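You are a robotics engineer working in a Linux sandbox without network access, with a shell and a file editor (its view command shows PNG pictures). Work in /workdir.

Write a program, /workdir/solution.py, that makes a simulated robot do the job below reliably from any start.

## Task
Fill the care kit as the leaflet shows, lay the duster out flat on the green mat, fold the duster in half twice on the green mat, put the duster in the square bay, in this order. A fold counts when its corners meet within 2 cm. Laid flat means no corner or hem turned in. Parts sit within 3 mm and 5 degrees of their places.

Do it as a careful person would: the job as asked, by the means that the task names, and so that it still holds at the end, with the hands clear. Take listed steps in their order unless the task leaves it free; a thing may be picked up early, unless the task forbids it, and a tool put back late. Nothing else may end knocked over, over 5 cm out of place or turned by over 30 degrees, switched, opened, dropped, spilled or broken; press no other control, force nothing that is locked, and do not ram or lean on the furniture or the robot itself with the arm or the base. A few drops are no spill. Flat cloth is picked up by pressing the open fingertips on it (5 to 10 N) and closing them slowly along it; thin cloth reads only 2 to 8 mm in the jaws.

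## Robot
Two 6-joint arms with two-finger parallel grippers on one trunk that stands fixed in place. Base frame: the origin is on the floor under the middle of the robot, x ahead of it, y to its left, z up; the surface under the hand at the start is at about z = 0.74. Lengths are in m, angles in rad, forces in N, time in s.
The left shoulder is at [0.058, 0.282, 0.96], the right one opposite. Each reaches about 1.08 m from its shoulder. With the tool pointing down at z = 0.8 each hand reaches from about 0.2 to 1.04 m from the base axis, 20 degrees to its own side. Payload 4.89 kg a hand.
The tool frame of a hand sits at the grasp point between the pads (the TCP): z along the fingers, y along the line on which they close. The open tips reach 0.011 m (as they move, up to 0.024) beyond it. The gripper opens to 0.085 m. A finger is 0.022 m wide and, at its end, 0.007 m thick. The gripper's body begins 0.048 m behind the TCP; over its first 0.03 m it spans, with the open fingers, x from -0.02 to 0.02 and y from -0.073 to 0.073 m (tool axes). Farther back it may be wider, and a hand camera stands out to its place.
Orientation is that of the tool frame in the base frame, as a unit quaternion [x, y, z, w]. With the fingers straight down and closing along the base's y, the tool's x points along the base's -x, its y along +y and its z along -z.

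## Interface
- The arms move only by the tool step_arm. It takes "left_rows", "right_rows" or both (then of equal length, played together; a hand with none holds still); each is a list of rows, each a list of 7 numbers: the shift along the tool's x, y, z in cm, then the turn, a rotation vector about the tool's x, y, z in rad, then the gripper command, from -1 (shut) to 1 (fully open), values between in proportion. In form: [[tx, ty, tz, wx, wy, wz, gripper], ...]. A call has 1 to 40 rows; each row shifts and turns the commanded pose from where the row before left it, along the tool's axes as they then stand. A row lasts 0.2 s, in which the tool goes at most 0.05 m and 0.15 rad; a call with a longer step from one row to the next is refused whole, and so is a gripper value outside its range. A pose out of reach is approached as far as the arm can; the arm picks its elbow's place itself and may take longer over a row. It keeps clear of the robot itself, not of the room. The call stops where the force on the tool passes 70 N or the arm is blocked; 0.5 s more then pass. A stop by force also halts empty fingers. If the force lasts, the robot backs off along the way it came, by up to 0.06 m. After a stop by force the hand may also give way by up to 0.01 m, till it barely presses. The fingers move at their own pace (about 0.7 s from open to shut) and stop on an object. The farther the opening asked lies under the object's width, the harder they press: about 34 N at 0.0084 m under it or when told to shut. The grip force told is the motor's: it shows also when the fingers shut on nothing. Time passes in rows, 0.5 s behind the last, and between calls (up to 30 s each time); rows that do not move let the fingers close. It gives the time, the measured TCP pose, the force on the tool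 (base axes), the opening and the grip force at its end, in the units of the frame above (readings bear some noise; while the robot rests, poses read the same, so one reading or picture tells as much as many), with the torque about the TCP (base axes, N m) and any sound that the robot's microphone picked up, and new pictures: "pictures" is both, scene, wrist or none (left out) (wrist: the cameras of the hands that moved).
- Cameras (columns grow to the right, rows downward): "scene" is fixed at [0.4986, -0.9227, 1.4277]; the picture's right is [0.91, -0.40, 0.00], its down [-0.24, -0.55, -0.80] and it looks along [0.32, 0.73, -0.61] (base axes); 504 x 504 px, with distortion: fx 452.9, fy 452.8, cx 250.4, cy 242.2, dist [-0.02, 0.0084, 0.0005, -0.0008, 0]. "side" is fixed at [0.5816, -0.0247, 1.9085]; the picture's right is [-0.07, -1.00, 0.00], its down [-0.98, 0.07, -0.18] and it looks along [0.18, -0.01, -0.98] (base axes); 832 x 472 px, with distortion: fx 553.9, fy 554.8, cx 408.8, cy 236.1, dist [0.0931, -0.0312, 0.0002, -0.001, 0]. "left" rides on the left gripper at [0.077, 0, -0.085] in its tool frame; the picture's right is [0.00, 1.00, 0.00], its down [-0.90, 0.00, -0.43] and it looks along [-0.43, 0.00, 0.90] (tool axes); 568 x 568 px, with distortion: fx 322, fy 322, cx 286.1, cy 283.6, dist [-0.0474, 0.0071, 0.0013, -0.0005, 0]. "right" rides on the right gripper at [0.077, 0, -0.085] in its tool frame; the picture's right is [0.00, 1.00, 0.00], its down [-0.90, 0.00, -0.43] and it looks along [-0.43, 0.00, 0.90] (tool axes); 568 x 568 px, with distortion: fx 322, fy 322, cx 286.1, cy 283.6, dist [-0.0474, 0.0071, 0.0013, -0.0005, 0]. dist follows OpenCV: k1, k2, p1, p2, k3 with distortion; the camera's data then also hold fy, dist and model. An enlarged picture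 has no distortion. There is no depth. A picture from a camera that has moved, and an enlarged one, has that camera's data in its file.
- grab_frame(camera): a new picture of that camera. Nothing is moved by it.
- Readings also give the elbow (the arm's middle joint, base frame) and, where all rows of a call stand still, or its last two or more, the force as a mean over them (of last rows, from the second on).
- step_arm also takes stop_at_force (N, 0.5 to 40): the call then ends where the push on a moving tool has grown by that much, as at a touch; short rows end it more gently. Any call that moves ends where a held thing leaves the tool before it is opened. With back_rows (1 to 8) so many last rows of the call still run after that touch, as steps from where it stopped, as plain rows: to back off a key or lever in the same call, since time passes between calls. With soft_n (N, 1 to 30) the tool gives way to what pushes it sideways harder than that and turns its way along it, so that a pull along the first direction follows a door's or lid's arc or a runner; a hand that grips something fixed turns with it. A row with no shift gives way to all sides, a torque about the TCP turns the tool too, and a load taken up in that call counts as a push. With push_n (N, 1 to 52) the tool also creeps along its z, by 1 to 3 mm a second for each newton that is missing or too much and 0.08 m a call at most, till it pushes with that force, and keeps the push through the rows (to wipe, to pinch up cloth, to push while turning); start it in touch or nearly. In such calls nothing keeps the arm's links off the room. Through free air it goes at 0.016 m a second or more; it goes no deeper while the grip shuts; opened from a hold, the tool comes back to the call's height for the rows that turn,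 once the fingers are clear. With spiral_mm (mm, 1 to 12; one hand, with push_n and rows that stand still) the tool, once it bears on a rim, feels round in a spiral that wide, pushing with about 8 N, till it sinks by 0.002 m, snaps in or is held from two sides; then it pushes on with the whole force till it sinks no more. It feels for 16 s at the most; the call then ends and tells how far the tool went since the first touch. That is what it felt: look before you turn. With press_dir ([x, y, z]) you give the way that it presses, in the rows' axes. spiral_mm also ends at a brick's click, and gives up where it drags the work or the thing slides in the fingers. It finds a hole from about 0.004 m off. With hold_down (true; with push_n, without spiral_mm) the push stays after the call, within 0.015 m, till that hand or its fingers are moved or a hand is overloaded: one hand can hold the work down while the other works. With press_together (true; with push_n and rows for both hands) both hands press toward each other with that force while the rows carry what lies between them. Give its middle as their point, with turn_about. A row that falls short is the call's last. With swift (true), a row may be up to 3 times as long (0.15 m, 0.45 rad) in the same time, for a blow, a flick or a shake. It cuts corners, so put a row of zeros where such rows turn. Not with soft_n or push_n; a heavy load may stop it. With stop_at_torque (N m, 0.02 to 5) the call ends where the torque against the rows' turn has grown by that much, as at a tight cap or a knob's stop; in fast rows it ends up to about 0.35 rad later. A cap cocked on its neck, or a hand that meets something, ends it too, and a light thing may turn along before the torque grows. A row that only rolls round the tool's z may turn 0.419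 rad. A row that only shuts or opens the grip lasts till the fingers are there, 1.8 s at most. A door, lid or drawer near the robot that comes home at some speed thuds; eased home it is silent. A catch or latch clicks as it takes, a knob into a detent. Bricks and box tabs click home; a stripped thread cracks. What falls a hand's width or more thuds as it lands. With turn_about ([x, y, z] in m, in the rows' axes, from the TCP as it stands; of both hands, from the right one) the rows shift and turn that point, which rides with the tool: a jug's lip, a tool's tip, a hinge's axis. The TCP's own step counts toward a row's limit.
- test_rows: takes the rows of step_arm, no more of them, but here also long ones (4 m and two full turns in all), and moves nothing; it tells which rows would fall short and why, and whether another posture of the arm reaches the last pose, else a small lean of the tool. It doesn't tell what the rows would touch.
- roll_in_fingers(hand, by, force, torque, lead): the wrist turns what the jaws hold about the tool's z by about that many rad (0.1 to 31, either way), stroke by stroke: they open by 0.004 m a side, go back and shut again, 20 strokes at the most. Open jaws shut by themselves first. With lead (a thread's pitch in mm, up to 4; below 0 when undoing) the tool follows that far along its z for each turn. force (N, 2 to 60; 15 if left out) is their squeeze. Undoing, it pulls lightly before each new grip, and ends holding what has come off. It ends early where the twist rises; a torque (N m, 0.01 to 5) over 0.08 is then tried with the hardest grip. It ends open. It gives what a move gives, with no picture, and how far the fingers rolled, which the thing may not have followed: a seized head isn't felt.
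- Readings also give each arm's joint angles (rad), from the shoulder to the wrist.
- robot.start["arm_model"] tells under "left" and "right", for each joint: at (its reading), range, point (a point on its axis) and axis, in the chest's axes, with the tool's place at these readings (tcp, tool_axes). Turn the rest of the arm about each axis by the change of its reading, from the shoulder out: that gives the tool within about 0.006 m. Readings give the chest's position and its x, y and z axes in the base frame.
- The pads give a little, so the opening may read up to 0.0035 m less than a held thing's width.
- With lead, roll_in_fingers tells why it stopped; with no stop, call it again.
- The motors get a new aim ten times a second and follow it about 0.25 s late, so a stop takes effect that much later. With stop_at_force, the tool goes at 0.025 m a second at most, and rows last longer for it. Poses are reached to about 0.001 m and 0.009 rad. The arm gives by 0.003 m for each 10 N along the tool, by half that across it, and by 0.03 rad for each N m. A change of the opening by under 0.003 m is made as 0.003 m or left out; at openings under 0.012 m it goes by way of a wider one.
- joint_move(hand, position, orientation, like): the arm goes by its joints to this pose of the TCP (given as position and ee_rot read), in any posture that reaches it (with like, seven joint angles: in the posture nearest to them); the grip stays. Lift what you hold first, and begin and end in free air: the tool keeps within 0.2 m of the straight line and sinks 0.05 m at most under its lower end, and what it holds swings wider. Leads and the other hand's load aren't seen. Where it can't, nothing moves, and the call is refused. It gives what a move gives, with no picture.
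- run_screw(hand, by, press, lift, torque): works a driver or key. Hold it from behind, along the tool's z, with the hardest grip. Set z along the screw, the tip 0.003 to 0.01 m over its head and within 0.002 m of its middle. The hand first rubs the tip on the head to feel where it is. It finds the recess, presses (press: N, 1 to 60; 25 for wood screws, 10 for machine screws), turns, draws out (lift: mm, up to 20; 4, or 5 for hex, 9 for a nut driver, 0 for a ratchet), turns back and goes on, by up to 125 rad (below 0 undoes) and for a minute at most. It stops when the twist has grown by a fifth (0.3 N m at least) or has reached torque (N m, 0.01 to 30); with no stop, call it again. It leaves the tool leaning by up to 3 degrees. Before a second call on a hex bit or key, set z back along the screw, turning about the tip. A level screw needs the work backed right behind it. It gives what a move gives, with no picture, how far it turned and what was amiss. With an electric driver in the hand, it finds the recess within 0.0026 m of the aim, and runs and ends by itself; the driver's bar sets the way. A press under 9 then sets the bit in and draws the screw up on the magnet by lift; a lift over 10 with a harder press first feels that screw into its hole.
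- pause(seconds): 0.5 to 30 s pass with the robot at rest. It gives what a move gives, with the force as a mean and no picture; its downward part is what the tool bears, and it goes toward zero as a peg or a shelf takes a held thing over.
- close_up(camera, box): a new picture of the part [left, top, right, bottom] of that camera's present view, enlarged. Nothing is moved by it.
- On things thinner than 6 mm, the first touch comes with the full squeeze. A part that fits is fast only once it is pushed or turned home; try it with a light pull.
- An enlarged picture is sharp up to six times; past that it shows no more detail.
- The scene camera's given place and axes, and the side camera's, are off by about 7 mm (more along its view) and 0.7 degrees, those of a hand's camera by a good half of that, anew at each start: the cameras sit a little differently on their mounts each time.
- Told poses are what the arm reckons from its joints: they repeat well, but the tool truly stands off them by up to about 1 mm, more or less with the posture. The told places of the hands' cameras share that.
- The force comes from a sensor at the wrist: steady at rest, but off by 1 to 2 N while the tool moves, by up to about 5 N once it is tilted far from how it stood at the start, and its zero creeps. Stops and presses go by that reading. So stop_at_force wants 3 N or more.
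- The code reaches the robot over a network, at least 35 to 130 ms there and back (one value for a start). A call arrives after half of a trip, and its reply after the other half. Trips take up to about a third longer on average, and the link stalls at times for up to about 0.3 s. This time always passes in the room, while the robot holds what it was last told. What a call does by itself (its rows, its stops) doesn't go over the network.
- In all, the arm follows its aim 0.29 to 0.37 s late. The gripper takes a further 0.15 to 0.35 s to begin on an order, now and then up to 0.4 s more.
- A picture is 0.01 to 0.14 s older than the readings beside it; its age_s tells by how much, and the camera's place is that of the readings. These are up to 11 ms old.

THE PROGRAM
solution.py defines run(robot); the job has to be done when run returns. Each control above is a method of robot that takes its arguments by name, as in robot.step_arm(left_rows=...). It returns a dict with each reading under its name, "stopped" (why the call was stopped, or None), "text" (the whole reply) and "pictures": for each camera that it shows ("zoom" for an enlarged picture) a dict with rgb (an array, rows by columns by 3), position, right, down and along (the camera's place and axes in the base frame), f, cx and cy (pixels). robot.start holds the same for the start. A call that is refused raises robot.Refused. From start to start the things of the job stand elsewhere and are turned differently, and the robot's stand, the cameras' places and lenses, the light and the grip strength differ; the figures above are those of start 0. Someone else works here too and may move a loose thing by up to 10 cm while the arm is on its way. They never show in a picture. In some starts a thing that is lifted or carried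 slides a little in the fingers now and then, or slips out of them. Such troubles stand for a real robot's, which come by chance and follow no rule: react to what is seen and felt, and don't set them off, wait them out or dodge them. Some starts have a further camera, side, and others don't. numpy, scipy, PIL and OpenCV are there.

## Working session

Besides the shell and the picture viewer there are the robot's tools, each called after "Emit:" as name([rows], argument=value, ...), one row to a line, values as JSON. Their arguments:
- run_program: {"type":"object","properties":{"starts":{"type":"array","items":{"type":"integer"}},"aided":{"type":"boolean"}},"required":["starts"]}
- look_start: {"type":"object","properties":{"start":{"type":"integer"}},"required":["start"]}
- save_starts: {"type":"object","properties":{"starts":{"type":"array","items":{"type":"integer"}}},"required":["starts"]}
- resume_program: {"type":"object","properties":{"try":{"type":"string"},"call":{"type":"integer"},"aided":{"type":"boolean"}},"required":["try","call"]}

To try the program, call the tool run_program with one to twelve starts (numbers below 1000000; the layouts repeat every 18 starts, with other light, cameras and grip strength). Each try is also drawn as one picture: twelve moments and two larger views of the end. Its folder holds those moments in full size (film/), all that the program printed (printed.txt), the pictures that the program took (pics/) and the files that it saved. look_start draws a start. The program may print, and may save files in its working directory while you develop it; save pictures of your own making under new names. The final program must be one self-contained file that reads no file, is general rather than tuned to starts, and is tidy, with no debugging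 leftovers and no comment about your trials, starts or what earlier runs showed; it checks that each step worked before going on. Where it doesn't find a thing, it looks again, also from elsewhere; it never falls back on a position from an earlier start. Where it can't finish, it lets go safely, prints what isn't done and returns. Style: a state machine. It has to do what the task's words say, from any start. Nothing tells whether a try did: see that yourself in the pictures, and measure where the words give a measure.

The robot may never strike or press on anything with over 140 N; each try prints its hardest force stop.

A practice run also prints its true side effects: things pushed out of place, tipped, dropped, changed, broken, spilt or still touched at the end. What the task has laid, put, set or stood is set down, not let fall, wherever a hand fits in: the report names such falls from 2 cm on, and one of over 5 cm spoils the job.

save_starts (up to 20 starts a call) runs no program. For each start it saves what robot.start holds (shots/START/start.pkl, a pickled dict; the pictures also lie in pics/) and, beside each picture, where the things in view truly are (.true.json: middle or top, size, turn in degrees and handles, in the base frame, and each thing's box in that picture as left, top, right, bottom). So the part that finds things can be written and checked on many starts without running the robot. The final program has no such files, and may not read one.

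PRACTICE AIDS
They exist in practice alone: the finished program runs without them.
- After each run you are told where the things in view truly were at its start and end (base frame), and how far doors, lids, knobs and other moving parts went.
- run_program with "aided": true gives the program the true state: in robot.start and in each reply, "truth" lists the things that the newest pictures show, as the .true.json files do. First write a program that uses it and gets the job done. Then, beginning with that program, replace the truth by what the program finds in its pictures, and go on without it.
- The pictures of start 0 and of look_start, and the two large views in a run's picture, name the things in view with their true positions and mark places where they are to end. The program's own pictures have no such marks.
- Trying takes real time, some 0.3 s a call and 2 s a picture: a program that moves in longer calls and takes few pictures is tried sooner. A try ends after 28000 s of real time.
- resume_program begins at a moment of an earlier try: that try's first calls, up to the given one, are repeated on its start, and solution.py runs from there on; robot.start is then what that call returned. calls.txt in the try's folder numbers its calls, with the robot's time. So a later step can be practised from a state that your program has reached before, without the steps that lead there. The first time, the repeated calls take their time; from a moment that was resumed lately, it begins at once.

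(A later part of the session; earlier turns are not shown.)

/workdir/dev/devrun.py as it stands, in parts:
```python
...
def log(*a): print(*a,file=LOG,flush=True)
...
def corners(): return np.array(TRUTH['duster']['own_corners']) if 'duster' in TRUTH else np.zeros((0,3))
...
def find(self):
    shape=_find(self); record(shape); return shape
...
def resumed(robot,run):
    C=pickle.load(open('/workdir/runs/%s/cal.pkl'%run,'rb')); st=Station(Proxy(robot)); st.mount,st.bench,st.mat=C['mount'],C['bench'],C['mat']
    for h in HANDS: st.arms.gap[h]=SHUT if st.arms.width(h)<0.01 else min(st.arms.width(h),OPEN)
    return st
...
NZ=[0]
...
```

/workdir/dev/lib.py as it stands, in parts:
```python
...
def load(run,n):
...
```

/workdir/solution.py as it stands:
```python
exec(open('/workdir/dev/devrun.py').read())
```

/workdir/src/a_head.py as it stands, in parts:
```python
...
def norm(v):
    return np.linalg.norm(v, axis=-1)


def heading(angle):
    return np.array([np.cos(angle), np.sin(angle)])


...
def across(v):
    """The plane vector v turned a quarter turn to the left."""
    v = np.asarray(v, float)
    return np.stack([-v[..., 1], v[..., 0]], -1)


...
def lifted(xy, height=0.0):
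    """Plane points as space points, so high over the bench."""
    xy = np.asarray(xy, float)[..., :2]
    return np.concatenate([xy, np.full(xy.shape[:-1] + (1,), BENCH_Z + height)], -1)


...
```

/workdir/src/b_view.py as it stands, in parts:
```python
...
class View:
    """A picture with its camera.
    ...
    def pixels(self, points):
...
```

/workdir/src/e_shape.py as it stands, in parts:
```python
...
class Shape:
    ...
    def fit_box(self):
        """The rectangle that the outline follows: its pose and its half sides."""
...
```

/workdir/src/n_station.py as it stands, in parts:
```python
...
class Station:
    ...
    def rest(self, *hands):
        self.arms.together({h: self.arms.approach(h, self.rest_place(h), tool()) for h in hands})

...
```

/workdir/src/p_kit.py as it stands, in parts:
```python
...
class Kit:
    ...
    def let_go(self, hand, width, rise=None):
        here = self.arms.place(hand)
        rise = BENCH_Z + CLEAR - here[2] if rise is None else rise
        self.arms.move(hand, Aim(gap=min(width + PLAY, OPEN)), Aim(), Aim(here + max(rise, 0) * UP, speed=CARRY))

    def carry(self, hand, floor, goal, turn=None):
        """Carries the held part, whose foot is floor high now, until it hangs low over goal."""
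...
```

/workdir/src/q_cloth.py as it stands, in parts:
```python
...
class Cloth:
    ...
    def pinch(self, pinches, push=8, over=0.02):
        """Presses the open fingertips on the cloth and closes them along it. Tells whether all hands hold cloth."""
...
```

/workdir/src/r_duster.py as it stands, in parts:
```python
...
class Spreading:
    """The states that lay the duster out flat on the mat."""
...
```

```bash
cd /workdir; cat src/p_kit.py; cat dev/devrun.py dev/exp.py dev/sheet.py dev/z.py dev/sum.sh dev/show.sh dev/lib.py
```

```text
# ---------------------------------------------------------------- filling the kit

Sighting = namedtuple("Sighting", "pose floor lying")
PLAY = 0.022
SKIM = 0.015


class Kit:
    """The states that put the four parts into their pockets, in the order of the leaflet."""

    def __init__(self, station, then):
        self.station, self.arms, self.then = station, station.arms, then
        self.waiting = list(PARTS)
        self.seen = {}
        self.heap = np.zeros((0, 2))
        self.tray = None
        self.foot = 0.0
        self.tries = Counter()

    @property
    def part(self):
        return self.waiting[0]

    # ---- states

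    def find_part(self):
        """Finds the next part and decides what it needs."""
        if not self.waiting:
            return self.check_kit
        self.tries[self.part] += 1
        if self.tries[self.part] > 12:
            raise Trouble("the %s cannot be brought into its pocket" % self.part.name)
        if self.tray is None:
            self.measure_tray()
        for hand, view in self.search():
            for xy in self.candidates(self.part, view):
                sighting = self.inspect(self.part, xy, view)
                if sighting is not None:
                    self.seen[self.part] = sighting
                    if sighting.lying:
                        return self.stand_part_up
                    return self.insert_part if self.is_staged(sighting) else self.stage_part
        raise Trouble("the %s is not to be seen" % self.part.name)

    def stage_part(self):
        """Brings the part to a free spot on the mat, where the right hand can take it squarely."""
        pose, floor, _ = self.seen[self.part]
        hand = self.hand_for(pose)
        yaw, width = self.freest_grasp(pose, floor)
        if self.grasp(hand, pose, floor, yaw, width):
            self.bring_to_stage(hand, floor)
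        return self.find_part

    def insert_part(self):
        """Centres the part between the right hand's fingers, carries it over and seats it."""
        part, pose = self.part, self.seen[self.part].pose
        self.measure_tray(part)
        pocket = placed(part.pocket, self.tray)
        final = self.tray[2] + np.pi / 2 * part.round
        yaw = final if part.round else wrap(pose[2], np.pi)
        if not self.grasp("right", pose, 0.0, yaw - np.copysign(np.pi / 2, yaw), part.length):
            return self.find_part
        self.let_go("right", part.length, part.height - part.tips + 0.008)
        if not self.grasp("right", self.arms.place("right"), 0.0, yaw, part.width, look=False):
            return self.find_part
        rest = self.arms.place("right")[2]
        if not self.carry("right", 0.0, pocket, tool(final)):
            return self.find_part
        if self.seat(pocket, tool(final), rest + TRAY_FLOOR):
            self.let_go("right", part.width - 0.014, part.height - part.tips + 0.012)
            return self.check_part
        self.bring_to_stage("right", self.arms.place("right")[2] - rest)
        return self.find_part

    def check_part(self):
        """Presses lightly on the part: it is home if its top is at the right height, over its pocket."""
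        top = BENCH_Z + TRAY_FLOOR + self.part.height + tip_reach(SHUT)
        self.arms.move("right", Aim(gap=SHUT))
        self.arms.move("right", Aim([*self.arms.place("right")[:2], top - 0.004], speed=CREEP / 2), stop_at_force=5)
        low_enough = self.arms.place("right")[2] < top + 0.0025
        if self.is_seated(self.part, self.view_pockets()) and low_enough:
            self.seen.pop(self.waiting.pop(0))
        else:
            self.seen[self.part] = Sighting(np.append(placed(self.part.pocket, self.tray), 0.0), TRAY_FLOOR, False)
        return self.find_part

    def check_kit(self):
        view = self.view_pockets()
        self.waiting = [part for part in PARTS if not self.is_seated(part, view)]
        return self.find_part if self.waiting else self.then

    def stand_part_up(self):
        raise Trouble("the %s has fallen over" % self.part.name)

    # ---- looking

    def search(self):
        """Pictures in which the part may be: first where it was last, then all over the bench."""
        last = self.seen.get(self.part)
        if last is not None and self.tries[self.part] > 1:
            hand = self.hand_for(last.pose)
            yield hand, self.station.look(hand, last.pose[:2] - (0.03, 0.0), 0.22)
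        for hand, ahead, left, height, yaw in (
                ("left", -0.09, 0.33, 0.30, 0.0), ("right", -0.06, -0.15, 0.30, 0.0),
                ("left", -0.02, 0.45, 0.26, 1.2), ("left", -0.02, 0.2, 0.26, -1.2),
                ("right", -0.04, -0.45, 0.28, 0.0), ("right", 0.03, -0.1, 0.28, 1.2)):
            view = self.station.look(hand, self.station.on_mat(ahead, left), height, yaw)
            self.note_obstacles(view)
            yield hand, view

    def bench_plan(self):
        return Plan(self.station.on_mat(0.02, 0.0), 0.25, 0.75, 0.004)

    def candidates(self, part, view):
        """Places where the view may show the part, best first."""
        fits = [max((fit_part(part, [view], xy, lying=lying) for lying in (False, part.height > 0.04)),
                    key=lambda fit: fit[2]) for xy in spot_part(part, view, self.bench_plan())]
        return [pose for pose, area, share in sorted(fits, key=lambda fit: -fit[2]) if share > 0.45 and area > 100]

    def note_obstacles(self, view):
        for part in self.waiting[1:]:
            for pose in self.candidates(part, view)[:1]:
                self.seen[part] = Sighting(pose, 0.0, False)
        plan = Plan(self.station.on_mat(0.05, 0.25), 0.27, 0.5, 0.01)
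        points = lifted(plan.xy, 0.02)
        yellow = view.at(view.pixels(points), is_yellow(view).astype(np.float32)) * view.sees(points) > 0.5
        self.heap = np.vstack([self.heap[~view.sees(lifted(self.heap, 0.02))],
                               plan.xy[morph(yellow, cv2.MORPH_OPEN, 1)]])

    def inspect(self, part, pose, wide_view):
        """Looks at a place from close by. Gives how the part stands or lies there, or None."""
        hand = self.hand_for(pose)
        views = [self.station.look(hand, pose[:2] + (0.03, 0.0), CLEAR), wide_view]
        floors = (TRAY_FLOOR, INSERT_HEIGHT, TRAY_HEIGHT + 0.004) if self.over_tray(pose[:2], 0.01) else (0.0,)
        fits = [(*fit_part(part, views, pose[:2], floor, lying), floor, lying)
                for floor in floors for lying in {False, part.height > 0.04}]
        pose, _, share, floor, lying = max(fits, key=lambda fit: fit[1] * (2 - 1 / (fit[2] + 1e-6)))
        return Sighting(pose, floor, lying) if share > 0.55 else None

    def measure_tray(self, part=None):
        """Finds the tray; exactly so round the part's pocket."""
        station = self.station
        for attempt in range(4):
            if self.tray is None or attempt:
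                view = station.look("right", station.on_mat(-0.02 - 0.04 * (attempt // 2), -0.31), 0.25)
                rough = spot_tray(view, station.mat)
                self.tray = None if rough is None else fit_tray(view, rough, self.waiting)
            if self.tray is not None and part is not None:
                view = station.look("right", placed(part.pocket, self.tray), CLEAR, np.pi / 2 * (attempt % 2))
                self.tray = fit_tray(view, self.tray, self.waiting)
            if self.tray is not None:
                return
        raise Trouble("the tray is not to be seen")

    def view_pockets(self):
        for _ in range(2):
            view = self.station.look("right", placed((0.105, -0.015), self.tray), CLEAR + 0.01, self.tray[2])
            pose = fit_tray(view, self.tray, self.waiting[1:])
            if pose is not None:
                self.tray = pose
                break
            self.tray = None
            self.measure_tray()
        return view

    def is_seated(self, part, view):
        pocket = placed(part.pocket, self.tray)
        pose, _, share = fit_part(part, [view], pocket, TRAY_FLOOR)
        return share > 0.5 and norm(pose[:2] - pocket) < 0.004

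    # ---- planning

    def hand_for(self, pose):
        left = pose[1] - self.station.mat[1]
        return "right" if left < -0.1 or left < 0.1 and stretch_of("right", pose) < 0.87 else "left"

    def over_tray(self, xy, margin):
        local = placed(np.asarray(xy) - self.tray[:2], (0, 0, -self.tray[2]))
        return (np.abs(local) < TRAY_HALF + margin).all(-1)

    def obstacles(self):
        """All but the part in work, as upright cylinders: rows of x, y, radius, height."""
        rows = [(*xy, 0.008, 0.04) for xy in self.heap]
        rim = placed(box_outline(*TRAY_HALF, 16)[0], self.tray)
        rows += [(*xy, 0.002, TRAY_HEIGHT) for xy in rim]
        for part in PARTS:
            if part not in self.waiting:
                pose, floor = np.append(placed(part.pocket, self.tray), self.tray[2]), TRAY_FLOOR
            elif part is not self.part and part in self.seen:
                pose, floor, _ = self.seen[part]
            else:
                continue
            for along in np.linspace(-0.5, 0.5, 4) * (part.length - part.width):
                rows.append((*placed((along, 0.0), pose), part.width / 2, floor + part.height))
        return np.array(rows)

    def room_at(self, xy):
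        things = self.obstacles()
        return np.min(norm(things[:, :2] - xy[:2]) - things[:, 2])

    def is_staged(self, sighting):
        return sighting.floor == 0 and self.hand_for(sighting.pose) == "right" and self.room_at(sighting.pose) > 0.08

    def hand_room(self, xy, yaw, gap, tips, things):
        """For each obstacle, how far it stays from a hand with its tips so high at the places xy."""
        rise = things[:, 3] - tips
        span = np.interp(rise, (0.0, 0.03, 0.045, 0.06), (gap / 2 + 0.009, gap / 2 + 0.012, gap / 2 + 0.03, 0.072))
        half = np.column_stack([np.interp(rise, (0.03, 0.06), (0.012, 0.02)), span])
        local = placed(things[:, :2] - np.asarray(xy)[..., None, :2], (0, 0, -yaw))
        return np.where(rise > -0.003, norm(np.maximum(np.abs(local) - half, 0)) - things[:, 2], 1.0)

    def freest_grasp(self, pose, floor):
        """The hand's yaw that leaves most room to the neighbours, and the width held at that yaw."""
        part, things = self.part, self.obstacles()
        if part.round:
            choices = [(yaw, part.width, 0.004 * abs(yaw)) for yaw in np.radians(np.arange(-90, 91, 15))]
        else:
            choices = [(wrap(pose[2], np.pi), part.width, 0.0), (wrap(pose[2] + np.pi / 2, np.pi), part.length, 0.02)]
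        return max(choices, key=lambda c: min(
            0.025, self.hand_room(pose, c[0], min(c[1] + PLAY, OPEN), floor + part.tips, things).min()) - c[2])[:2]

    def way(self, start, goal, yaws):
        """A short, low way for the held part: its places, and how high its foot must be at each."""
        part, things = self.part, self.obstacles()
        best = None
        for bend in np.vstack([[(start + goal) / 2], Plan((start + goal) / 2, 0.2, 0.2, 0.04).xy.reshape(-1, 2)]):
            if not -0.17 < bend[0] - self.station.mat[0] < 0.12:
                continue
            way = np.vstack([np.linspace(start, bend, 13)[:-1], np.linspace(bend, goal, 13)])
            room = norm(things[:, :2] - way[:, None]) - things[:, 2] - part.length / 2
            for yaw in yaws:
                room = np.minimum(room, self.hand_room(way, yaw, part.width, part.tips + SKIM, things))
            tight = room < np.minimum(0.015, np.minimum(room[0], room[-1]) - 0.003).clip(0.003)
            heights = ndimage.maximum_filter1d(np.max(tight * things[:, 3], 1), 3) + SKIM
            cost = np.sum(norm(np.diff(way, axis=0)) * (1 + 60 * heights[1:]))
            if best is None or cost < best[0]:
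                best = cost, way, heights
        return best[1:]

    # ---- handling

    def grasp(self, hand, pose, floor, yaw, width, look=True):
        """Takes hold of the part from above. Tells whether the fingers hold it."""
        part, arms, gap = self.part, self.arms, min(width + PLAY, OPEN)
        place = lifted(pose, floor + part.tips + tip_reach(width))
        above = place + (part.height - part.tips + 0.008) * UP
        if look:
            self.station.make_room(hand, place)
            if not arms.move(hand, *arms.approach(hand, above, tool(yaw), gap), Aim()):
                return False
            now, _, share = fit_part(part, [self.station.snap(hand)], pose[:2], floor)
            if share < 0.45 or norm(now[:2] - pose[:2]) > 0.005:
                return False
        else:
            arms.move(hand, Aim(above, tool(yaw), gap))
        if arms.move(hand, Aim(place, speed=CREEP), stop_at_force=4):
            arms.move(hand, Aim(gap=width - 0.01))
            if abs(arms.width(hand) - width) < 0.004:
                return True
        self.let_go(hand, width)
        return False

    def let_go(self, hand, width, rise=None):
        here = self.arms.place(hand)
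        rise = BENCH_Z + CLEAR - here[2] if rise is None else rise
        self.arms.move(hand, Aim(gap=min(width + PLAY, OPEN)), Aim(), Aim(here + max(rise, 0) * UP, speed=CARRY))

    def carry(self, hand, floor, goal, turn=None):
        """Carries the held part, whose foot is floor high now, until it hangs low over goal."""
        arms = self.arms
        start, width = arms.place(hand), arms.width(hand)
        self.station.make_room(hand, goal)
        turns = [arms.turn(hand)] + [turn] * (turn is not None)
        way, heights = self.way(start[:2], goal, [bearing(-t.apply((1, 0, 0))) for t in turns])
        heights[0] = max(heights[0], floor + SKIM * (floor <= TRAY_FLOOR))
        heights = np.maximum(heights, self.over_tray(way, 0.0) * (TRAY_HEIGHT + 0.01))
        places = np.column_stack([way, start[2] - floor + heights])
        keep = [0] + [i for i in range(1, len(way) - 1) if norm(places[i - 1] + places[i + 1] - 2 * places[i]) > 1e-6]
        aims = [Aim(place, turn if i else None, speed=CARRY) for i, place in enumerate(places[keep + [-1]])]
        if arms.move(hand, *aims) and abs(arms.width(hand) - width) < 0.003:
            self.foot = heights[-1]
            return True
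        self.lost(hand, width)
        return False

    def lost(self, hand, width):
        """The part has left the fingers: they open and rise, and it will be sought below them."""
        self.seen[self.part] = Sighting(np.append(self.arms.place(hand)[:2], 0.0), 0.0, False)
        self.let_go(hand, width)

    def bring_to_stage(self, hand, floor):
        """Sets the held part down on a free spot of the mat that both hands reach."""
        arms, mat = self.arms, self.station.mat
        spots = [placed((ahead, left - 0.3 * mat[1]), mat) for ahead in (-0.09, -0.04) for left in (-0.03, 0.02, -0.08)]
        spot = max(spots, key=lambda xy: min(self.room_at(xy), 0.11))
        width = arms.width(hand)
        if self.carry(hand, floor, spot):
            arms.move(hand, Aim(arms.place(hand) - (self.foot + 0.01) * UP, speed=CREEP), stop_at_force=3)
            self.lost(hand, width)

    def seat(self, pocket, turn, level):
        """Lowers the held part into its pocket; level is the TCP's height with the part home."""
        arms, width = self.arms, self.arms.width("right")

        def sunk():
            return arms.place("right")[2] < level + 0.007 and abs(arms.width("right") - width) < 0.003

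        mouth = np.append(pocket, level + INSERT_HEIGHT - TRAY_FLOOR + 0.004)
        arms.move("right", Aim(mouth, turn, speed=CREEP), stop_at_force=3)
        arms.settle("right", np.append(pocket, arms.place("right")[2]), turn, 0.0004)
        arms.move("right", Aim(arms.place("right") - 0.02 * UP, speed=CREEP / 2), stop_at_force=4)
        if not sunk():
            arms.move("right", Aim(rows=8), push_n=8)
        if not sunk():
            arms.move("right", Aim(rows=3), push_n=8, spiral_mm=4)
        return sunk()
import sys, inspect, functools, traceback
exec(open('/workdir/dev/lib.py').read())
T0=time.time(); LOG=open('log.txt','w')
def log(*a): print(*a,file=LOG,flush=True)
def short(x):
    if isinstance(x,Shape): return 'S'
    if isinstance(x,View): return 'V'
    if isinstance(x,Part): return x.name
    if isinstance(x,Rot): return 'R'
    if isinstance(x,np.ndarray): return str(np.round(x,4).tolist()) if x.size<9 else 'A%s'%(x.shape,)
    if isinstance(x,(float,np.floating)): return '%.4g'%x
    if isinstance(x,dict): return '{'+','.join('%s:%s'%(k,short(v)) for k,v in x.items())+'}'
    if isinstance(x,(list,tuple)): return '('+','.join(map(short,x[:8]))+')'
    if inspect.ismethod(x): return x.__name__
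    return str(x)[:40]
TRUTH={}
class Proxy:
    def __init__(s,r): s.r=r; s.start=r.start; s.Refused=r.Refused; s.n=0; s.note(r.start)
    def note(s,r):
        for t in r.get('truth') or []: TRUTH[t['name'].split()[-1]]=t
    def __getattr__(s,name):
        def call(**k):
            r=getattr(s.r,name)(**k); s.n+=1; s.note(r)
            who='<'.join(f.function for f in inspect.stack(0)[1:6] if f.function not in('together','move','call','wrapped','run','<module>','_run_code','_run_module_as_main'))
            if name=='step_arm':
                hs=[h for h in HANDS if h+'_rows' in k]
                log('   #%d t=%.0f/%.0f'%(s.n,r['clock'],time.time()-T0),who,{a:b for a,b in k.items() if 'rows' not in a} or '',*['%s%s F%s w%.1f'%(h[0],np.round(r[h+'_position'],4).tolist(),r[h+'_wrist_force'],1000*r[h+'_gripper_width']) for h in hs],('STOP '+r['stopped'][:90]) if r['stopped'] else '')
            elif name=='grab_frame':
                tr={t['name'].split()[-1]:t for t in r.get('truth') or []}
                log('   #%d pic'%s.n,k['camera'],*['%s%s%s'%(n,t['centre'],' TILT%s'%t['tilt'] if t.get('tilt') else '') for n,t in tr.items() if n in WATCH and 'centre' in t],*([tr['duster']['own_corners'],tr['duster']['lies_open'],tr['duster']['top_z']] if 'duster' in tr and 'cloth' in WATCH else []))
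            return r
        return call
WATCH={'tin','brush','bottle','slicker','tray'}
def trace(cls,*names):
    for n in names:
        def mk(f,n):
            @functools.wraps(f)
            def wrapped(*a,**k):
                r=f(*a,**k); log(n+short(a[1:] if cls else a),'->',short(r)); return r
            return wrapped
        if cls: setattr(cls,n,mk(getattr(cls,n),n))
        else: globals()[n]=mk(globals()[n],n)
trace(Kit,'find_part','stage_part','insert_part','check_part','check_kit','stand_part_up','inspect','is_seated','grasp','seat','carry')
trace(None,'fit_tray','fit_mat')
_cal=Station.calibrate
def calibrate(self,hand):
    _cal(self,hand); pickle.dump(dict(mount=self.mount,bench=self.bench,mat=self.mat),open('cal.pkl','wb'))
Station.calibrate=calibrate

def drawshape(views,shape,centre,half=0.27,extra=(),cell=0.001):
    plan=Plan(centre,half*0.8,half,cell); im=plan.draw(views[0],0.003)[0].clip(0,255).astype(np.uint8).copy()
    def px(p): q=(np.asarray(p)[:2]-plan.origin)/plan.cell; return int(round(q[1])),int(round(q[0]))
    for t in shape.tips:
        cv2.putText(im,'%d'%np.degrees(t.angle),px(t.xy-0.014*t.inward+(0.004,-0.01)),0,0.45,(255,255,255))
    for p in extra: cv2.circle(im,px(p),5,(255,0,255),1)
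    return im
NS=[0]; LASTV=[]
_si=Shape.__init__
def si(self,views,plan):
    _si(self,views,plan); self.views=list(views)
Shape.__init__=si
def corners(): return np.array(TRUTH['duster']['own_corners']) if 'duster' in TRUTH else np.zeros((0,3))
def record(shape,tag=''):
    d=TRUTH.get('duster',{})
    im=drawshape(shape.views,shape,shape.middle,extra=corners())
    cv2.putText(im,'%s.%d %s a%.3f o%s'%(START,NS[0],tag,shape.area,d.get('lies_open')),(4,16),0,0.55,(255,255,255),2)
    cv2.imwrite('s%02d.png'%NS[0],im[:,:,::-1])
    pose,half=shape.fit_box()
    log('SHAPE',NS[0],tag,'area %.3f'%shape.area,'open',d.get('lies_open'),'top',d.get('top_z'),'box',short(pose),short(2*half),'corners',corners().tolist()); NS[0]+=1
_find=Spreading.find
def find(self):
    shape=_find(self); record(shape); return shape
Spreading.find=find
trace(Spreading,'survey','lay_by_corner','lay_by_hem','best_pair','pull_taut')
trace(Cloth,'pinch','carry')
START=int(re.search(r'start(\d+)',os.getcwd()).group(1)) if 'start' in os.getcwd() else 0
V={}
_run=run
def run(robot):
    _run(Proxy(robot))
def skip_kit():
    def find_part(self):
        st=self.station; c=st.mat[1]; k=0; st.look('left',(0.7,c+0.33),0.3)
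        for name,w in (('tin',.055),('brush',.032),('bottle',.034),('slicker',.024)):
            t=TRUTH[name]; xy=np.array(t['centre'][:2])
            if xy[1]<c+0.42 and xy[0]>0.65 or xy[1]<c+0.25:
                yaw=wrap(np.radians(t['yaw']-90),np.pi) if name=='brush' else 0
                to=np.array([0.62+0.07*k,c+0.62]); k+=1
                self.arms.move('left',*self.arms.approach('left',lifted(xy,0.04),tool(yaw),min(w+0.025,OPEN)),Aim(gap=w-0.01))
                self.arms.move('left',*self.arms.approach('left',lifted(to,0.042),tool(1.57)),Aim(gap=OPEN),Aim(lifted(to,CLEAR)))
        return self.then
    Kit.find_part=find_part
def resumed(robot,run):
    C=pickle.load(open('/workdir/runs/%s/cal.pkl'%run,'rb')); st=Station(Proxy(robot)); st.mount,st.bench,st.mat=C['mount'],C['bench'],C['mat']
    for h in HANDS: st.arms.gap[h]=SHUT if st.arms.width(h)<0.01 else min(st.arms.width(h),OPEN)
    return st
def turn_no(name):
    f='/workdir/dev/count_'+name; n=int(open(f).read()) if os.path.exists(f) else 0; open(f,'w').write(str(n+1)); return n
NZ=[0]
def zoom(st,hand,xy,half=0.04,tag=''):
    v=View(st.robot.grab_frame(camera=hand)['pictures'][hand],mount=st.mount[hand]); u=v.pixels(lifted(xy,0.004)); r=norm(v.pixels(lifted(np.add(xy[:2],(0,half)),0.004))-u)
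    box=[int(np.clip(a,0,567)) for a in (u[0]-r,u[1]-r,u[0]+r,u[1]+r)]
    im=np.asarray(st.robot.close_up(camera=hand,box=box)['pictures']['zoom']['rgb']).copy()
    cv2.putText(im,tag,(4,26),0,0.9,(255,255,255),2); cv2.imwrite('z%02d.png'%NZ[0],im[:,:,::-1]); NZ[0]+=1; log('ZOOM',tag,corners().tolist())
exec(open('/workdir/dev/exp.py').read())
def rub(st,cl,hand,a,b,push,yaw,speed=0.03):
    A=st.arms; cl.yaw[hand]=yaw; aim=cl.aim(hand,a,0.015)
    A.move(hand,*A.approach(hand,aim.place,aim.turn,SHUT),cl.aim(hand,a,0.005))
    A.move(hand,Aim(rows=3),push_n=push)
    A.move(hand,Aim(A.place(hand)+np.append(np.subtract(b,a),0),speed=speed),push_n=push)
    A.move(hand,Aim(A.place(hand)+0.05*UP))
def run(robot):
    n=turn_no('a')
    st=resumed(robot,'018_start21'); sp=Spreading(st,None); cl=sp.cloth; A=st.arms
    K=np.array([[0.622, 0.183], [0.638, -0.095], [0.907, -0.117], [0.908, 0.176]]); k=K[1]; d=unit([1,1])
    P={h:Pinch(K[i]+(-0.024,-SIDE[h]*0.036),np.array([-1.,0]),0.036,1.0) for h,i in (('left',3),('right',2))}
    cl.pinch(P); cl.carry({h:[(p.xy,0.08),((0.88,p.xy[1]),0.30),((0.90,p.xy[1]),0.26),((0.66,p.xy[1]),0.04),((0.64,p.xy[1]),0.015)] for h,p in P.items()})
    cl.let_go(P); sp.last_seen=sp.home; sp.find()
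    k=corners()[1,:2]; d=unit([1,-1])
    st.look('right',k,0.12); zoom(st,'right',k,0.05,tag='flipped')
    for i in range(2):
        k=corners()[1,:2]
        rub(st,cl,'right',k-0.03*d,k+0.02*d,(3,8)[i],np.pi/4,0.02)
        st.look('right',k,0.12); zoom(st,'right',k,0.05,tag='wiped')
    k=corners()[0,:2]; k=corners()[3,:2]
    st.look('left',k,0.12); zoom(st,'left',k,0.05,tag='held 3')
    sp.find()
exec(open('/workdir/dev/lib.py').read())
# sheet.py run first last H [starts]
run,a,b,H=sys.argv[1],int(sys.argv[2]),int(sys.argv[3]),int(sys.argv[4]); ims=[]
D=sorted(glob.glob('/workdir/runs/%s_*'%run),key=lambda d:int(d.split('start')[1]))
if sys.argv[5:]: D=[d for d in D if d.split('start')[1] in sys.argv[5:]]
for d in D:
    F=sorted(glob.glob(d+'/s[0-9]*.png')); F=F[a:b] if b else F[a:]
    n=(b-a) if b else -a
    row=[cv2.imread(f)[:,:,::-1] for f in F]
    if row: ims+=row+[np.zeros_like(row[0])]*(n-len(row))
tile(ims,n*max(1,int(1900/(n*H*1.25))),H=H)
exec(open('/workdir/dev/lib.py').read())
F=[f for r in sys.argv[3:] for f in sorted(glob.glob('/workdir/runs/%s_*/[zs][0-9]*.png'%r),key=os.path.getmtime)]
tile([cv2.imread(f)[:,:,::-1] for f in F],int(sys.argv[1]),H=int(sys.argv[2]))
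#!/bin/bash
# one line of states per try
for d in /workdir/runs/$1_*; do echo "== $(basename $d): $(grep -o '^[a-z_]*()\|left the tool\|^grasp(.*False\|^seat.*False\|^is_seated.*False\|^tray_is.*False\|spiral_mm\|push_n\|TILT[0-9][0-9][0-9]*' $d/log.txt | sed -e 's/()//; s/(.*False/-NO/; s/_part//' | grep -v '^find$' | uniq | tr '\n' ' ')"; done
#!/bin/bash
# show.sh run pattern before after [max]
grep -v 'look<' /workdir/runs/$1/log.txt | grep -m${5:-1} -B$3 -A$4 -e "$2" | sed -e 's/stopped in row/row/; s/; the commanded.*//; s/the force on the tool changed.*/force/' | cut -c1-${W:-190}
import glob,os,pickle,json,time,sys
for _f in sorted(glob.glob('/workdir/src/[a-y]_*.py')): exec(compile(open(_f).read(),_f,'exec'))
np.set_printoptions(precision=4,suppress=True,linewidth=200)
def tile(ims,cols,out='/workdir/dev/m.png',H=None):
    ims=[np.clip(i,0,255).astype(np.uint8) for i in ims]
    if H: ims=[cv2.resize(i,(int(i.shape[1]*H/i.shape[0]),H),interpolation=cv2.INTER_AREA) for i in ims]
    h=max(i.shape[0] for i in ims); ims=[np.pad(i,((0,h-i.shape[0]),(0,0),(0,0))) for i in ims]
    rows=[np.hstack(ims[i:i+cols]) for i in range(0,len(ims),cols)]
    W=max(r.shape[1] for r in rows)
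    cv2.imwrite(out,np.vstack([np.pad(r,((0,0),(0,W-r.shape[1]),(0,0))) for r in rows])[:,:,::-1])
import re,ast
def picfile(run,n):
    L=[int(m) for m in re.findall(r'#(\d+) pic',open('/workdir/runs/%s/log.txt'%run).read())]
    F=[f for f in sorted(glob.glob('/workdir/runs/%s/pics/*.png'%run),key=lambda f:int(os.path.basename(f).split('_')[0])) if not os.path.basename(f).startswith('000')]
    return F[L.index(n)]
def load(run,n):
    f=picfile(run,n); p=json.load(open(f[:-3]+'json')); p['rgb']=cv2.imread(f)[:,:,::-1]; h=f.split('_')[-1][:-4]
    txt=open('/workdir/runs/%s/log.txt'%run).read()
    cal='/workdir/runs/%s/cal.pkl'%run
    if os.path.exists(cal):
        C=pickle.load(open(cal,'rb')); return View(p,mount=C['mount'][h],bench=C['bench'][h])
    M=[ast.literal_eval(m) for m in re.findall(r'fit_mat.*-> (.*)',txt)]
    rgb=cv2.imread(picfile(run,3 if h=='left' else 10))[:,:,::-1].astype(np.float32)
    return View(p,mount=np.array(M[h=='right'][1]),bench=np.median(tones(rgb[is_wood(rgb)]),0))
```

View /workdir/dev/m.png

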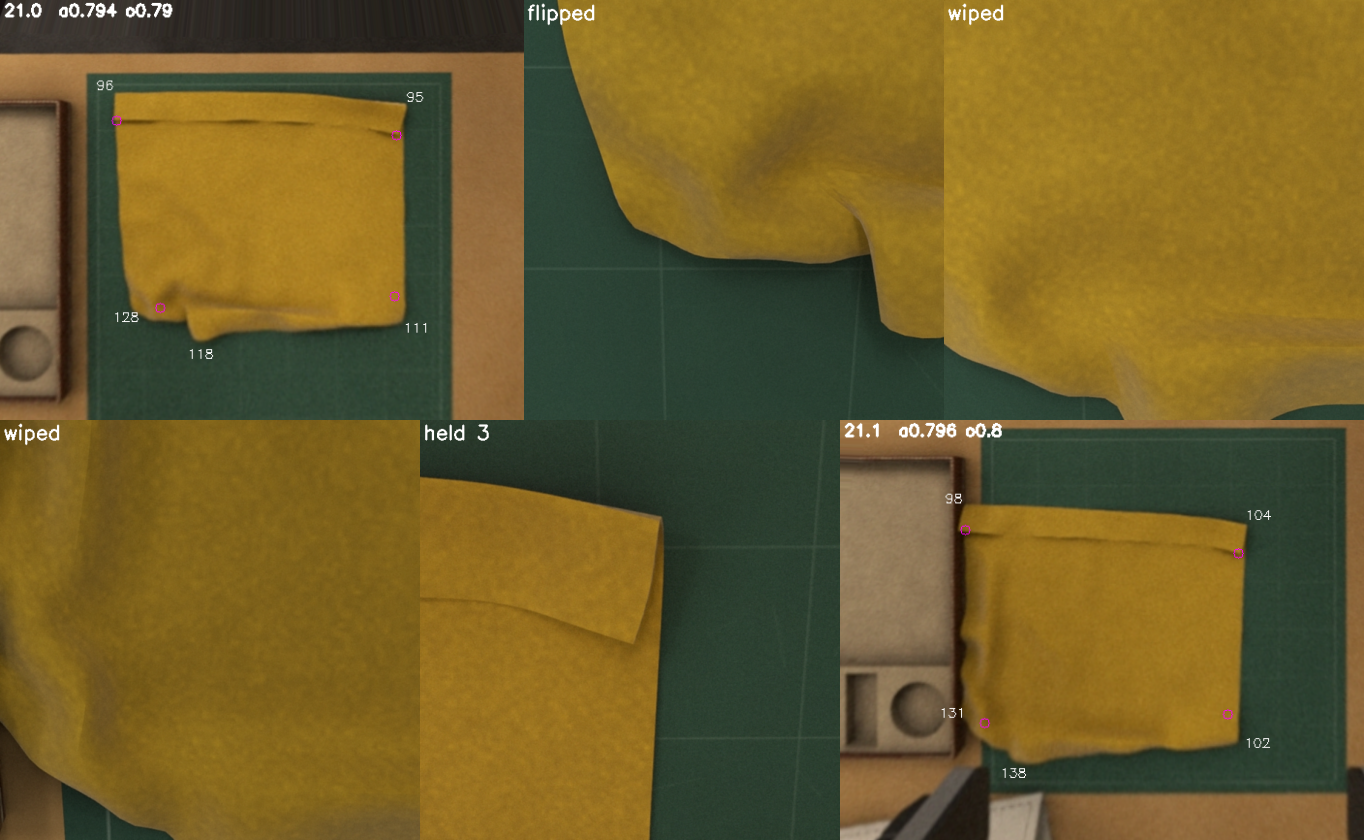

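View /workdir/start0/pics/000_side.png

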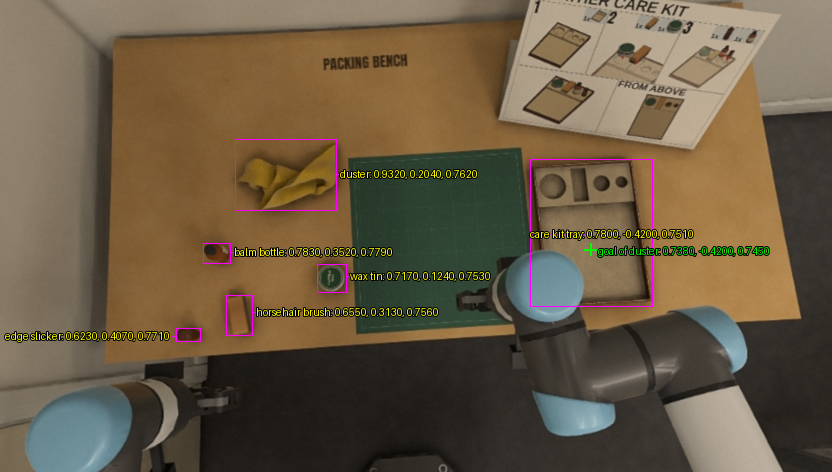

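```bash
cd /workdir; python3 -c "
import json
d=json.load(open('shots/0/pics/000_side.true.json')) if __import__('os').path.exists('shots/0/pics/000_side.true.json') else None
print(json.dumps(d)[:3000])
"; ls shots/0 shots/0/* | head -30; nproc; free -g
```

```text
{"time_s": 0.0, "things": [{"name": "wax tin", "centre": [0.717, 0.124, 0.753], "size": [0.055, 0.055, 0.026], "yaw": -7.0, "tilt": 0, "foot_top_z": [0.74, 0.766], "box": [317, 264, 346, 292]}, {"name": "horsehair brush", "centre": [0.655, 0.313, 0.756], "size": [0.032, 0.076, 0.032], "yaw": 100.0, "tilt": 0, "foot_top_z": [0.74, 0.772], "box": [226, 295, 252, 335]}, {"name": "balm bottle", "centre": [0.783, 0.352, 0.779], "size": [0.034, 0.034, 0.078], "yaw": 119.0, "tilt": 0, "foot_top_z": [0.74, 0.818], "box": [203, 243, 230, 263]}, {"name": "edge slicker", "centre": [0.623, 0.407, 0.771], "size": [0.024, 0.024, 0.062], "yaw": -7.0, "tilt": 0, "foot_top_z": [0.74, 0.802], "box": [176, 328, 200, 341]}, {"name": "duster", "centre": [0.932, 0.204, 0.762], "corners": [[0.94, 0.323, 0.745], [0.868, 0.265, 0.768], [0.92, 0.109, 0.756], [1.024, 0.117, 0.741]], "top_z": 0.82, "own_corners": [[0.94, 0.323, 0.745], [0.909, 0.206, 0.741], [1.024, 0.117, 0.741], [0.875, 0.274, 0.76]], "lies_open": 0.2, "box": [235, 139, 336, 210]}, {"name": "green mat", "top": [0.79, -0.11, 0.74], "size": [0.38, 0.38], "yaw": -90.0}, {"name": "square bay", "top": [0.738, -0.42, 0.745], "size": [0.2, 0.205], "yaw": -90.0}, {"name": "care kit tray", "centre": [0.78, -0.42, 0.751], "size": [0.21, 0.3, 0.022], "yaw": -90.0, "tilt": 0, "foot_top_z": [0.74, 0.762], "box": [530, 159, 652, 306]}]}
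shots/0/start.pkl

shots/0:
pics
start.pkl

shots/0/pics:
000_left.json
000_left.png
000_left.true.json
000_right.json
000_right.png
000_right.true.json
000_scene.json
000_scene.png
000_scene.true.json
000_side.json
000_side.png
000_side.true.json
2
               total        used        free      shared  buff/cache   available
Mem:               3           0           3           0           0           3
Swap:              0           0           0
```

```bash
cd /workdir; cat >> dev/devrun.py <<'EOF'
EOF
python3 - <<'EOF'
s=open('/workdir/dev/devrun.py').read()
s=s.replace("exec(open('/workdir/dev/exp.py').read())","""def scene(st,xy,tag='',h=0.07,half=0.24,cam='scene'):
    v=View(st.robot.start['pictures'][cam] if cam in st.robot.start.get('pictures',{}) else st.robot.grab_frame(camera=cam)['pictures'][cam],on_hand=False)
    u=v.pixels(lifted(xy,h)); r=half*v.focal[0]/norm(lifted(xy,h)-v.place)
    box=[int(np.clip(a,0,503)) for a in (u[0]-r,u[1]-r*0.8,u[0]+r,u[1]+r*0.8)]
    im=np.asarray(st.robot.close_up(camera=cam,box=box)['pictures']['zoom']['rgb']).copy()
    cv2.putText(im,tag,(4,26),0,0.9,(255,255,255),2); cv2.imwrite('z%02d.png'%NZ[0],im[:,:,::-1]); NZ[0]+=1; log('SCENE',tag,corners().tolist())
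exec(open('/workdir/dev/exp.py').read())""")
open('/workdir/dev/devrun.py','w').write(s)
EOF
cat > dev/exp.py <<'EOF'
def run(robot):
    st=resumed(robot,'018_start21'); sp=Spreading(st,None); cl=sp.cloth; A=st.arms
    sp.last_seen=sp.home
    sh=sp.find(); pose,half=sh.fit_box()
    ax=heading(pose[2]); ay=across(ax); gap=0.04
    P={h:Pinch(pose[:2]+SIDE[h]*(half[1]-0.014)*ay,ax,gap,0.0) for h in HANDS}
    cl.pinch(P)
    L=0.15-gap/2
    cl.carry({h:[(p.xy,L+0.02)] for h,p in P.items()},speed=0.06)
    scene(st,pose[:2],'hang1')
    cl.carry({h:[((0.85,p.xy[1]),L+0.015),((0.67,p.xy[1]),0.012)] for h,p in P.items()},speed=0.08)
    scene(st,pose[:2],'laid1')
    cl.let_go({h:p._replace(gap=0.02) for h,p in P.items()})
    sh=sp.find(); pose,half=sh.fit_box()
    ax=heading(pose[2]); ay=across(ax)
    st.rest('left')
    P={'right':Pinch(pose[:2],ay,gap,0.0)}
    cl.pinch(P)
    cl.carry({h:[(p.xy,L+0.02)] for h,p in P.items()},speed=0.06)
    scene(st,pose[:2],'hang2')
    cl.carry({'right':[((0.74,pose[1]+0.1),L+0.015),((0.74,pose[1]-0.08),0.012)]},speed=0.08)
    scene(st,pose[:2],'laid2')
    cl.let_go({h:p._replace(gap=0.02) for h,p in P.items()})
    sp.find()
EOF
```

```text
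(no output)
```

Emit:
resume_program(try="018_start21", call=124, aided=true)

```text
start 21: the program ran to its end; ended at 398 s after 37 calls; force stops 0; side effects: none; picture: runs/023_start21/film.png
truly, at the start (base frame, m): wax tin middle [0.725, 0.244, 0.753], turned -62.0 degrees; horsehair brush middle [0.645, 0.254, 0.756], turned 6.0 degrees; balm bottle middle [0.671, 0.442, 0.779], turned -17.0 degrees; edge slicker middle [0.757, 0.354, 0.771], turned 117.0 degrees; duster middle [0.907, 0.333, 0.762], its own corners [[0.869, 0.446, 0.741], [0.887, 0.329, 0.741], [0.985, 0.302, 0.742], [0.839, 0.326, 0.741]], 18% lying open; green mat top [0.79, 0.04, 0.74], turned -90.0 degrees; square bay top [0.738, -0.27, 0.745], turned -90.0 degrees; care kit tray middle [0.78, -0.27, 0.751], turned -90.0 degrees
truly, at the end (base frame, m): wax tin middle [0.619, 0.656, 0.753], turned 19.0 degrees; horsehair brush middle [0.69, 0.659, 0.756], turned -180.0 degrees; balm bottle middle [0.76, 0.659, 0.779], turned 73.0 degrees; edge slicker middle [0.831, 0.658, 0.771], turned -153.0 degrees; duster middle [0.728, 0.011, 0.748], its own corners [[0.79, 0.09, 0.744], [0.751, 0.076, 0.741], [0.805, 0.071, 0.741], [0.794, 0.09, 0.746]], 27% lying open; green mat top [0.79, 0.04, 0.74], turned -90.0 degrees; square bay top [0.738, -0.27, 0.745], turned -90.0 degrees; care kit tray middle [0.78, -0.27, 0.751], turned -90.0 degrees
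truly, parts that move: door lever turns from 0 (shut) to 40 (open) degrees: -0 at the start, -0 to -0 on the way, -0 at the end
```

```bash
cd /workdir; d=$(ls -d runs/* | tail -1); echo $d; grep -v 'look<\|pic' $d/log.txt | cut -c1-220; python3 dev/z.py 4 380 $(basename $d | cut -c1-3)
```

```text
runs/023_start21
SHAPE 0  area 0.962 open 0.98 top 0.752 box [0.7642, 0.0331, -0.0127] [0.289, 0.2966] corners [[0.622, 0.183, 0.741], [0.638, -0.095, 0.741], [0.907, -0.117, 0.741], [0.908, 0.176, 0.743]]
   #3 t=328/10 pinch  l[0.7666, 0.1682, 0.784] F[-0.3, 0.4, 0.0] w40.3 r[0.7622, -0.1011, 0.7829] F[-0.2, -1.3, -0.3] w40.3 
   #4 t=330/14 pinch {'stop_at_force': 4} l[0.7663, 0.1672, 0.7663] F[-0.4, 0.8, 0.9] w40.3 r[0.7631, -0.1016, 0.7668] F[0.2, -0.7, 0.5] w40.3 
   #5 t=331/19 pinch {'push_n': 8} l[0.7664, 0.1673, 0.7637] F[-0.4, 0.9, 4.5] w40.8 r[0.7632, -0.1014, 0.7637] F[-1.9, -1.7, 7.2] w40.3 
   #6 t=339/57 pinch {'push_n': 8} l[0.7671, 0.1672, 0.7654] F[0.8, -0.4, 7.6] w3.2 r[0.7637, -0.1011, 0.7654] F[0.8, 0.2, 8.0] w2.9 
pinch({left:([0.7659, 0.1674],[0.9999, -0.0127],0.04,0),right:([0.7625, -0.1012],[0.9999, -0.0127],0.04,0)}) -> True
   #7 t=342/74 carry  l[0.7664, 0.1667, 0.9111] F[-0.3, 0.1, -0.4] w2.9 r[0.7629, -0.1012, 0.9102] F[0.4, -0.5, -0.9] w2.9 
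carry({left:(([0.7659, 0.1674],0.15)),right:(([0.7625, -0.1012],0.15))}) -> True
SCENE hang1 [[0.76, 0.181, 0.755], [0.766, -0.101, 0.768], [0.77, -0.117, 0.752], [0.762, 0.178, 0.755]]
   #10 t=347/98 carry  l[0.6699, 0.1666, 0.7762] F[0.4, -0.1, 0.4] w2.9 r[0.6695, -0.1009, 0.7767] F[0.1, -1.2, 0.0] w2.9 
carry({left:(((0.85,0.1674),0.145),((0.67,0.1674),0.012)),right:(((0.85,-0.1012),0.145),((0.67,-0.1012),0.012))}) -> True
SCENE laid1 [[0.795, 0.182, 0.744], [0.775, -0.1, 0.748], [0.801, -0.117, 0.747], [0.802, 0.177, 0.748]]
   #13 t=348/106 let_go  l[0.67, 0.1668, 0.7761] F[0.0, 0.2, -0.2] w2.9 r[0.6696, -0.1011, 0.7767] F[0.2, -1.2, -0.1] w2.9 
   #14 t=350/113 let_go {'stop_at_force': 3} l[0.6698, 0.1661, 0.7687] F[-0.3, 0.2, 0.3] w2.9 r[0.6697, -0.1009, 0.7684] F[-0.2, -1.0, 0.6] w2.9 
   #15 t=351/118 let_go  l[0.6698, 0.166, 0.7687] F[-0.2, 0.3, -0.3] w20.0 r[0.6698, -0.1009, 0.7683] F[-0.1, -0.6, 0.2] w20.0 
   #16 t=353/124 let_go  l[0.6697, 0.1664, 0.8385] F[-0.7, 0.1, -0.9] w20.0 r[0.6691, -0.101, 0.8388] F[0.5, -0.7, -1.0] w20.0 
SHAPE 1  area 0.505 open 0.5 top 0.755 box [0.7297, 0.0318, -0.0016] [0.1477, 0.3019] corners [[0.795, 0.181, 0.743], [0.775, -0.1, 0.748], [0.802, -0.117, 0.746], [0.803, 0.177, 0.747]]
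   #20 t=364/136 rest  l[0.6204, 0.4392, 0.9794] F[-0.6, 0.6, -0.1] w85.1 
   #21 t=367/141 pinch  r[0.7311, 0.0298, 0.7814] F[-0.6, -0.6, -0.5] w40.0 
   #22 t=369/146 pinch {'stop_at_force': 4} r[0.73, 0.0323, 0.766] F[0.1, -1.0, 0.3] w40.0 
   #23 t=370/152 pinch {'push_n': 8} r[0.7303, 0.0325, 0.7639] F[-1.6, -1.6, 6.6] w40.0 
   #24 t=377/181 pinch {'push_n': 8} r[0.7312, 0.0326, 0.7656] F[1.1, 0.4, 8.0] w3.2 
pinch({right:([0.7297, 0.0318],[0.0016, 1.0],0.04,0)}) -> True
   #25 t=381/196 carry  r[0.7294, 0.0311, 0.9101] F[-0.2, -0.2, -1.3] w2.9 
carry({right:(([0.7297, 0.0318],0.15))}) -> True
SCENE hang2 [[0.768, 0.065, 0.746], [0.753, 0.009, 0.753], [0.779, 0.026, 0.748], [0.773, 0.066, 0.75]]
   #28 t=386/218 carry  r[0.7391, -0.0493, 0.777] F[-0.2, -0.5, 1.1] w2.9 
carry({right:(((0.74,0.1318),0.145),((0.74,-0.04815),0.012))}) -> True
SCENE laid2 [[0.79, 0.088, 0.744], [0.751, 0.076, 0.741], [0.805, 0.071, 0.741], [0.793, 0.086, 0.746]]
   #31 t=387/226 let_go  r[0.7394, -0.0491, 0.7769] F[-0.5, -0.5, 1.2] w2.9 
   #32 t=388/231 let_go {'stop_at_force': 3} r[0.7398, -0.0489, 0.7757] F[-0.2, -0.4, -0.5] w2.9 STOP stopped in row 3 (right hand): the force on the tool changed by as much as was asked; the 
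   #33 t=390/238 let_go  r[0.7397, -0.0489, 0.776] F[0.1, -0.4, -0.3] w20.0 
   #34 t=391/244 let_go  r[0.7394, -0.049, 0.8459] F[0.6, -0.2, -1.1] w20.0 
SHAPE 2  area 0.269 open 0.27 top 0.768 box [0.7316, 0.0099, 0.1308] [0.1502, 0.1552] corners [[0.79, 0.09, 0.744], [0.751, 0.076, 0.741], [0.805, 0.071, 0.741], [0.794, 0.09, 0.746]]
```

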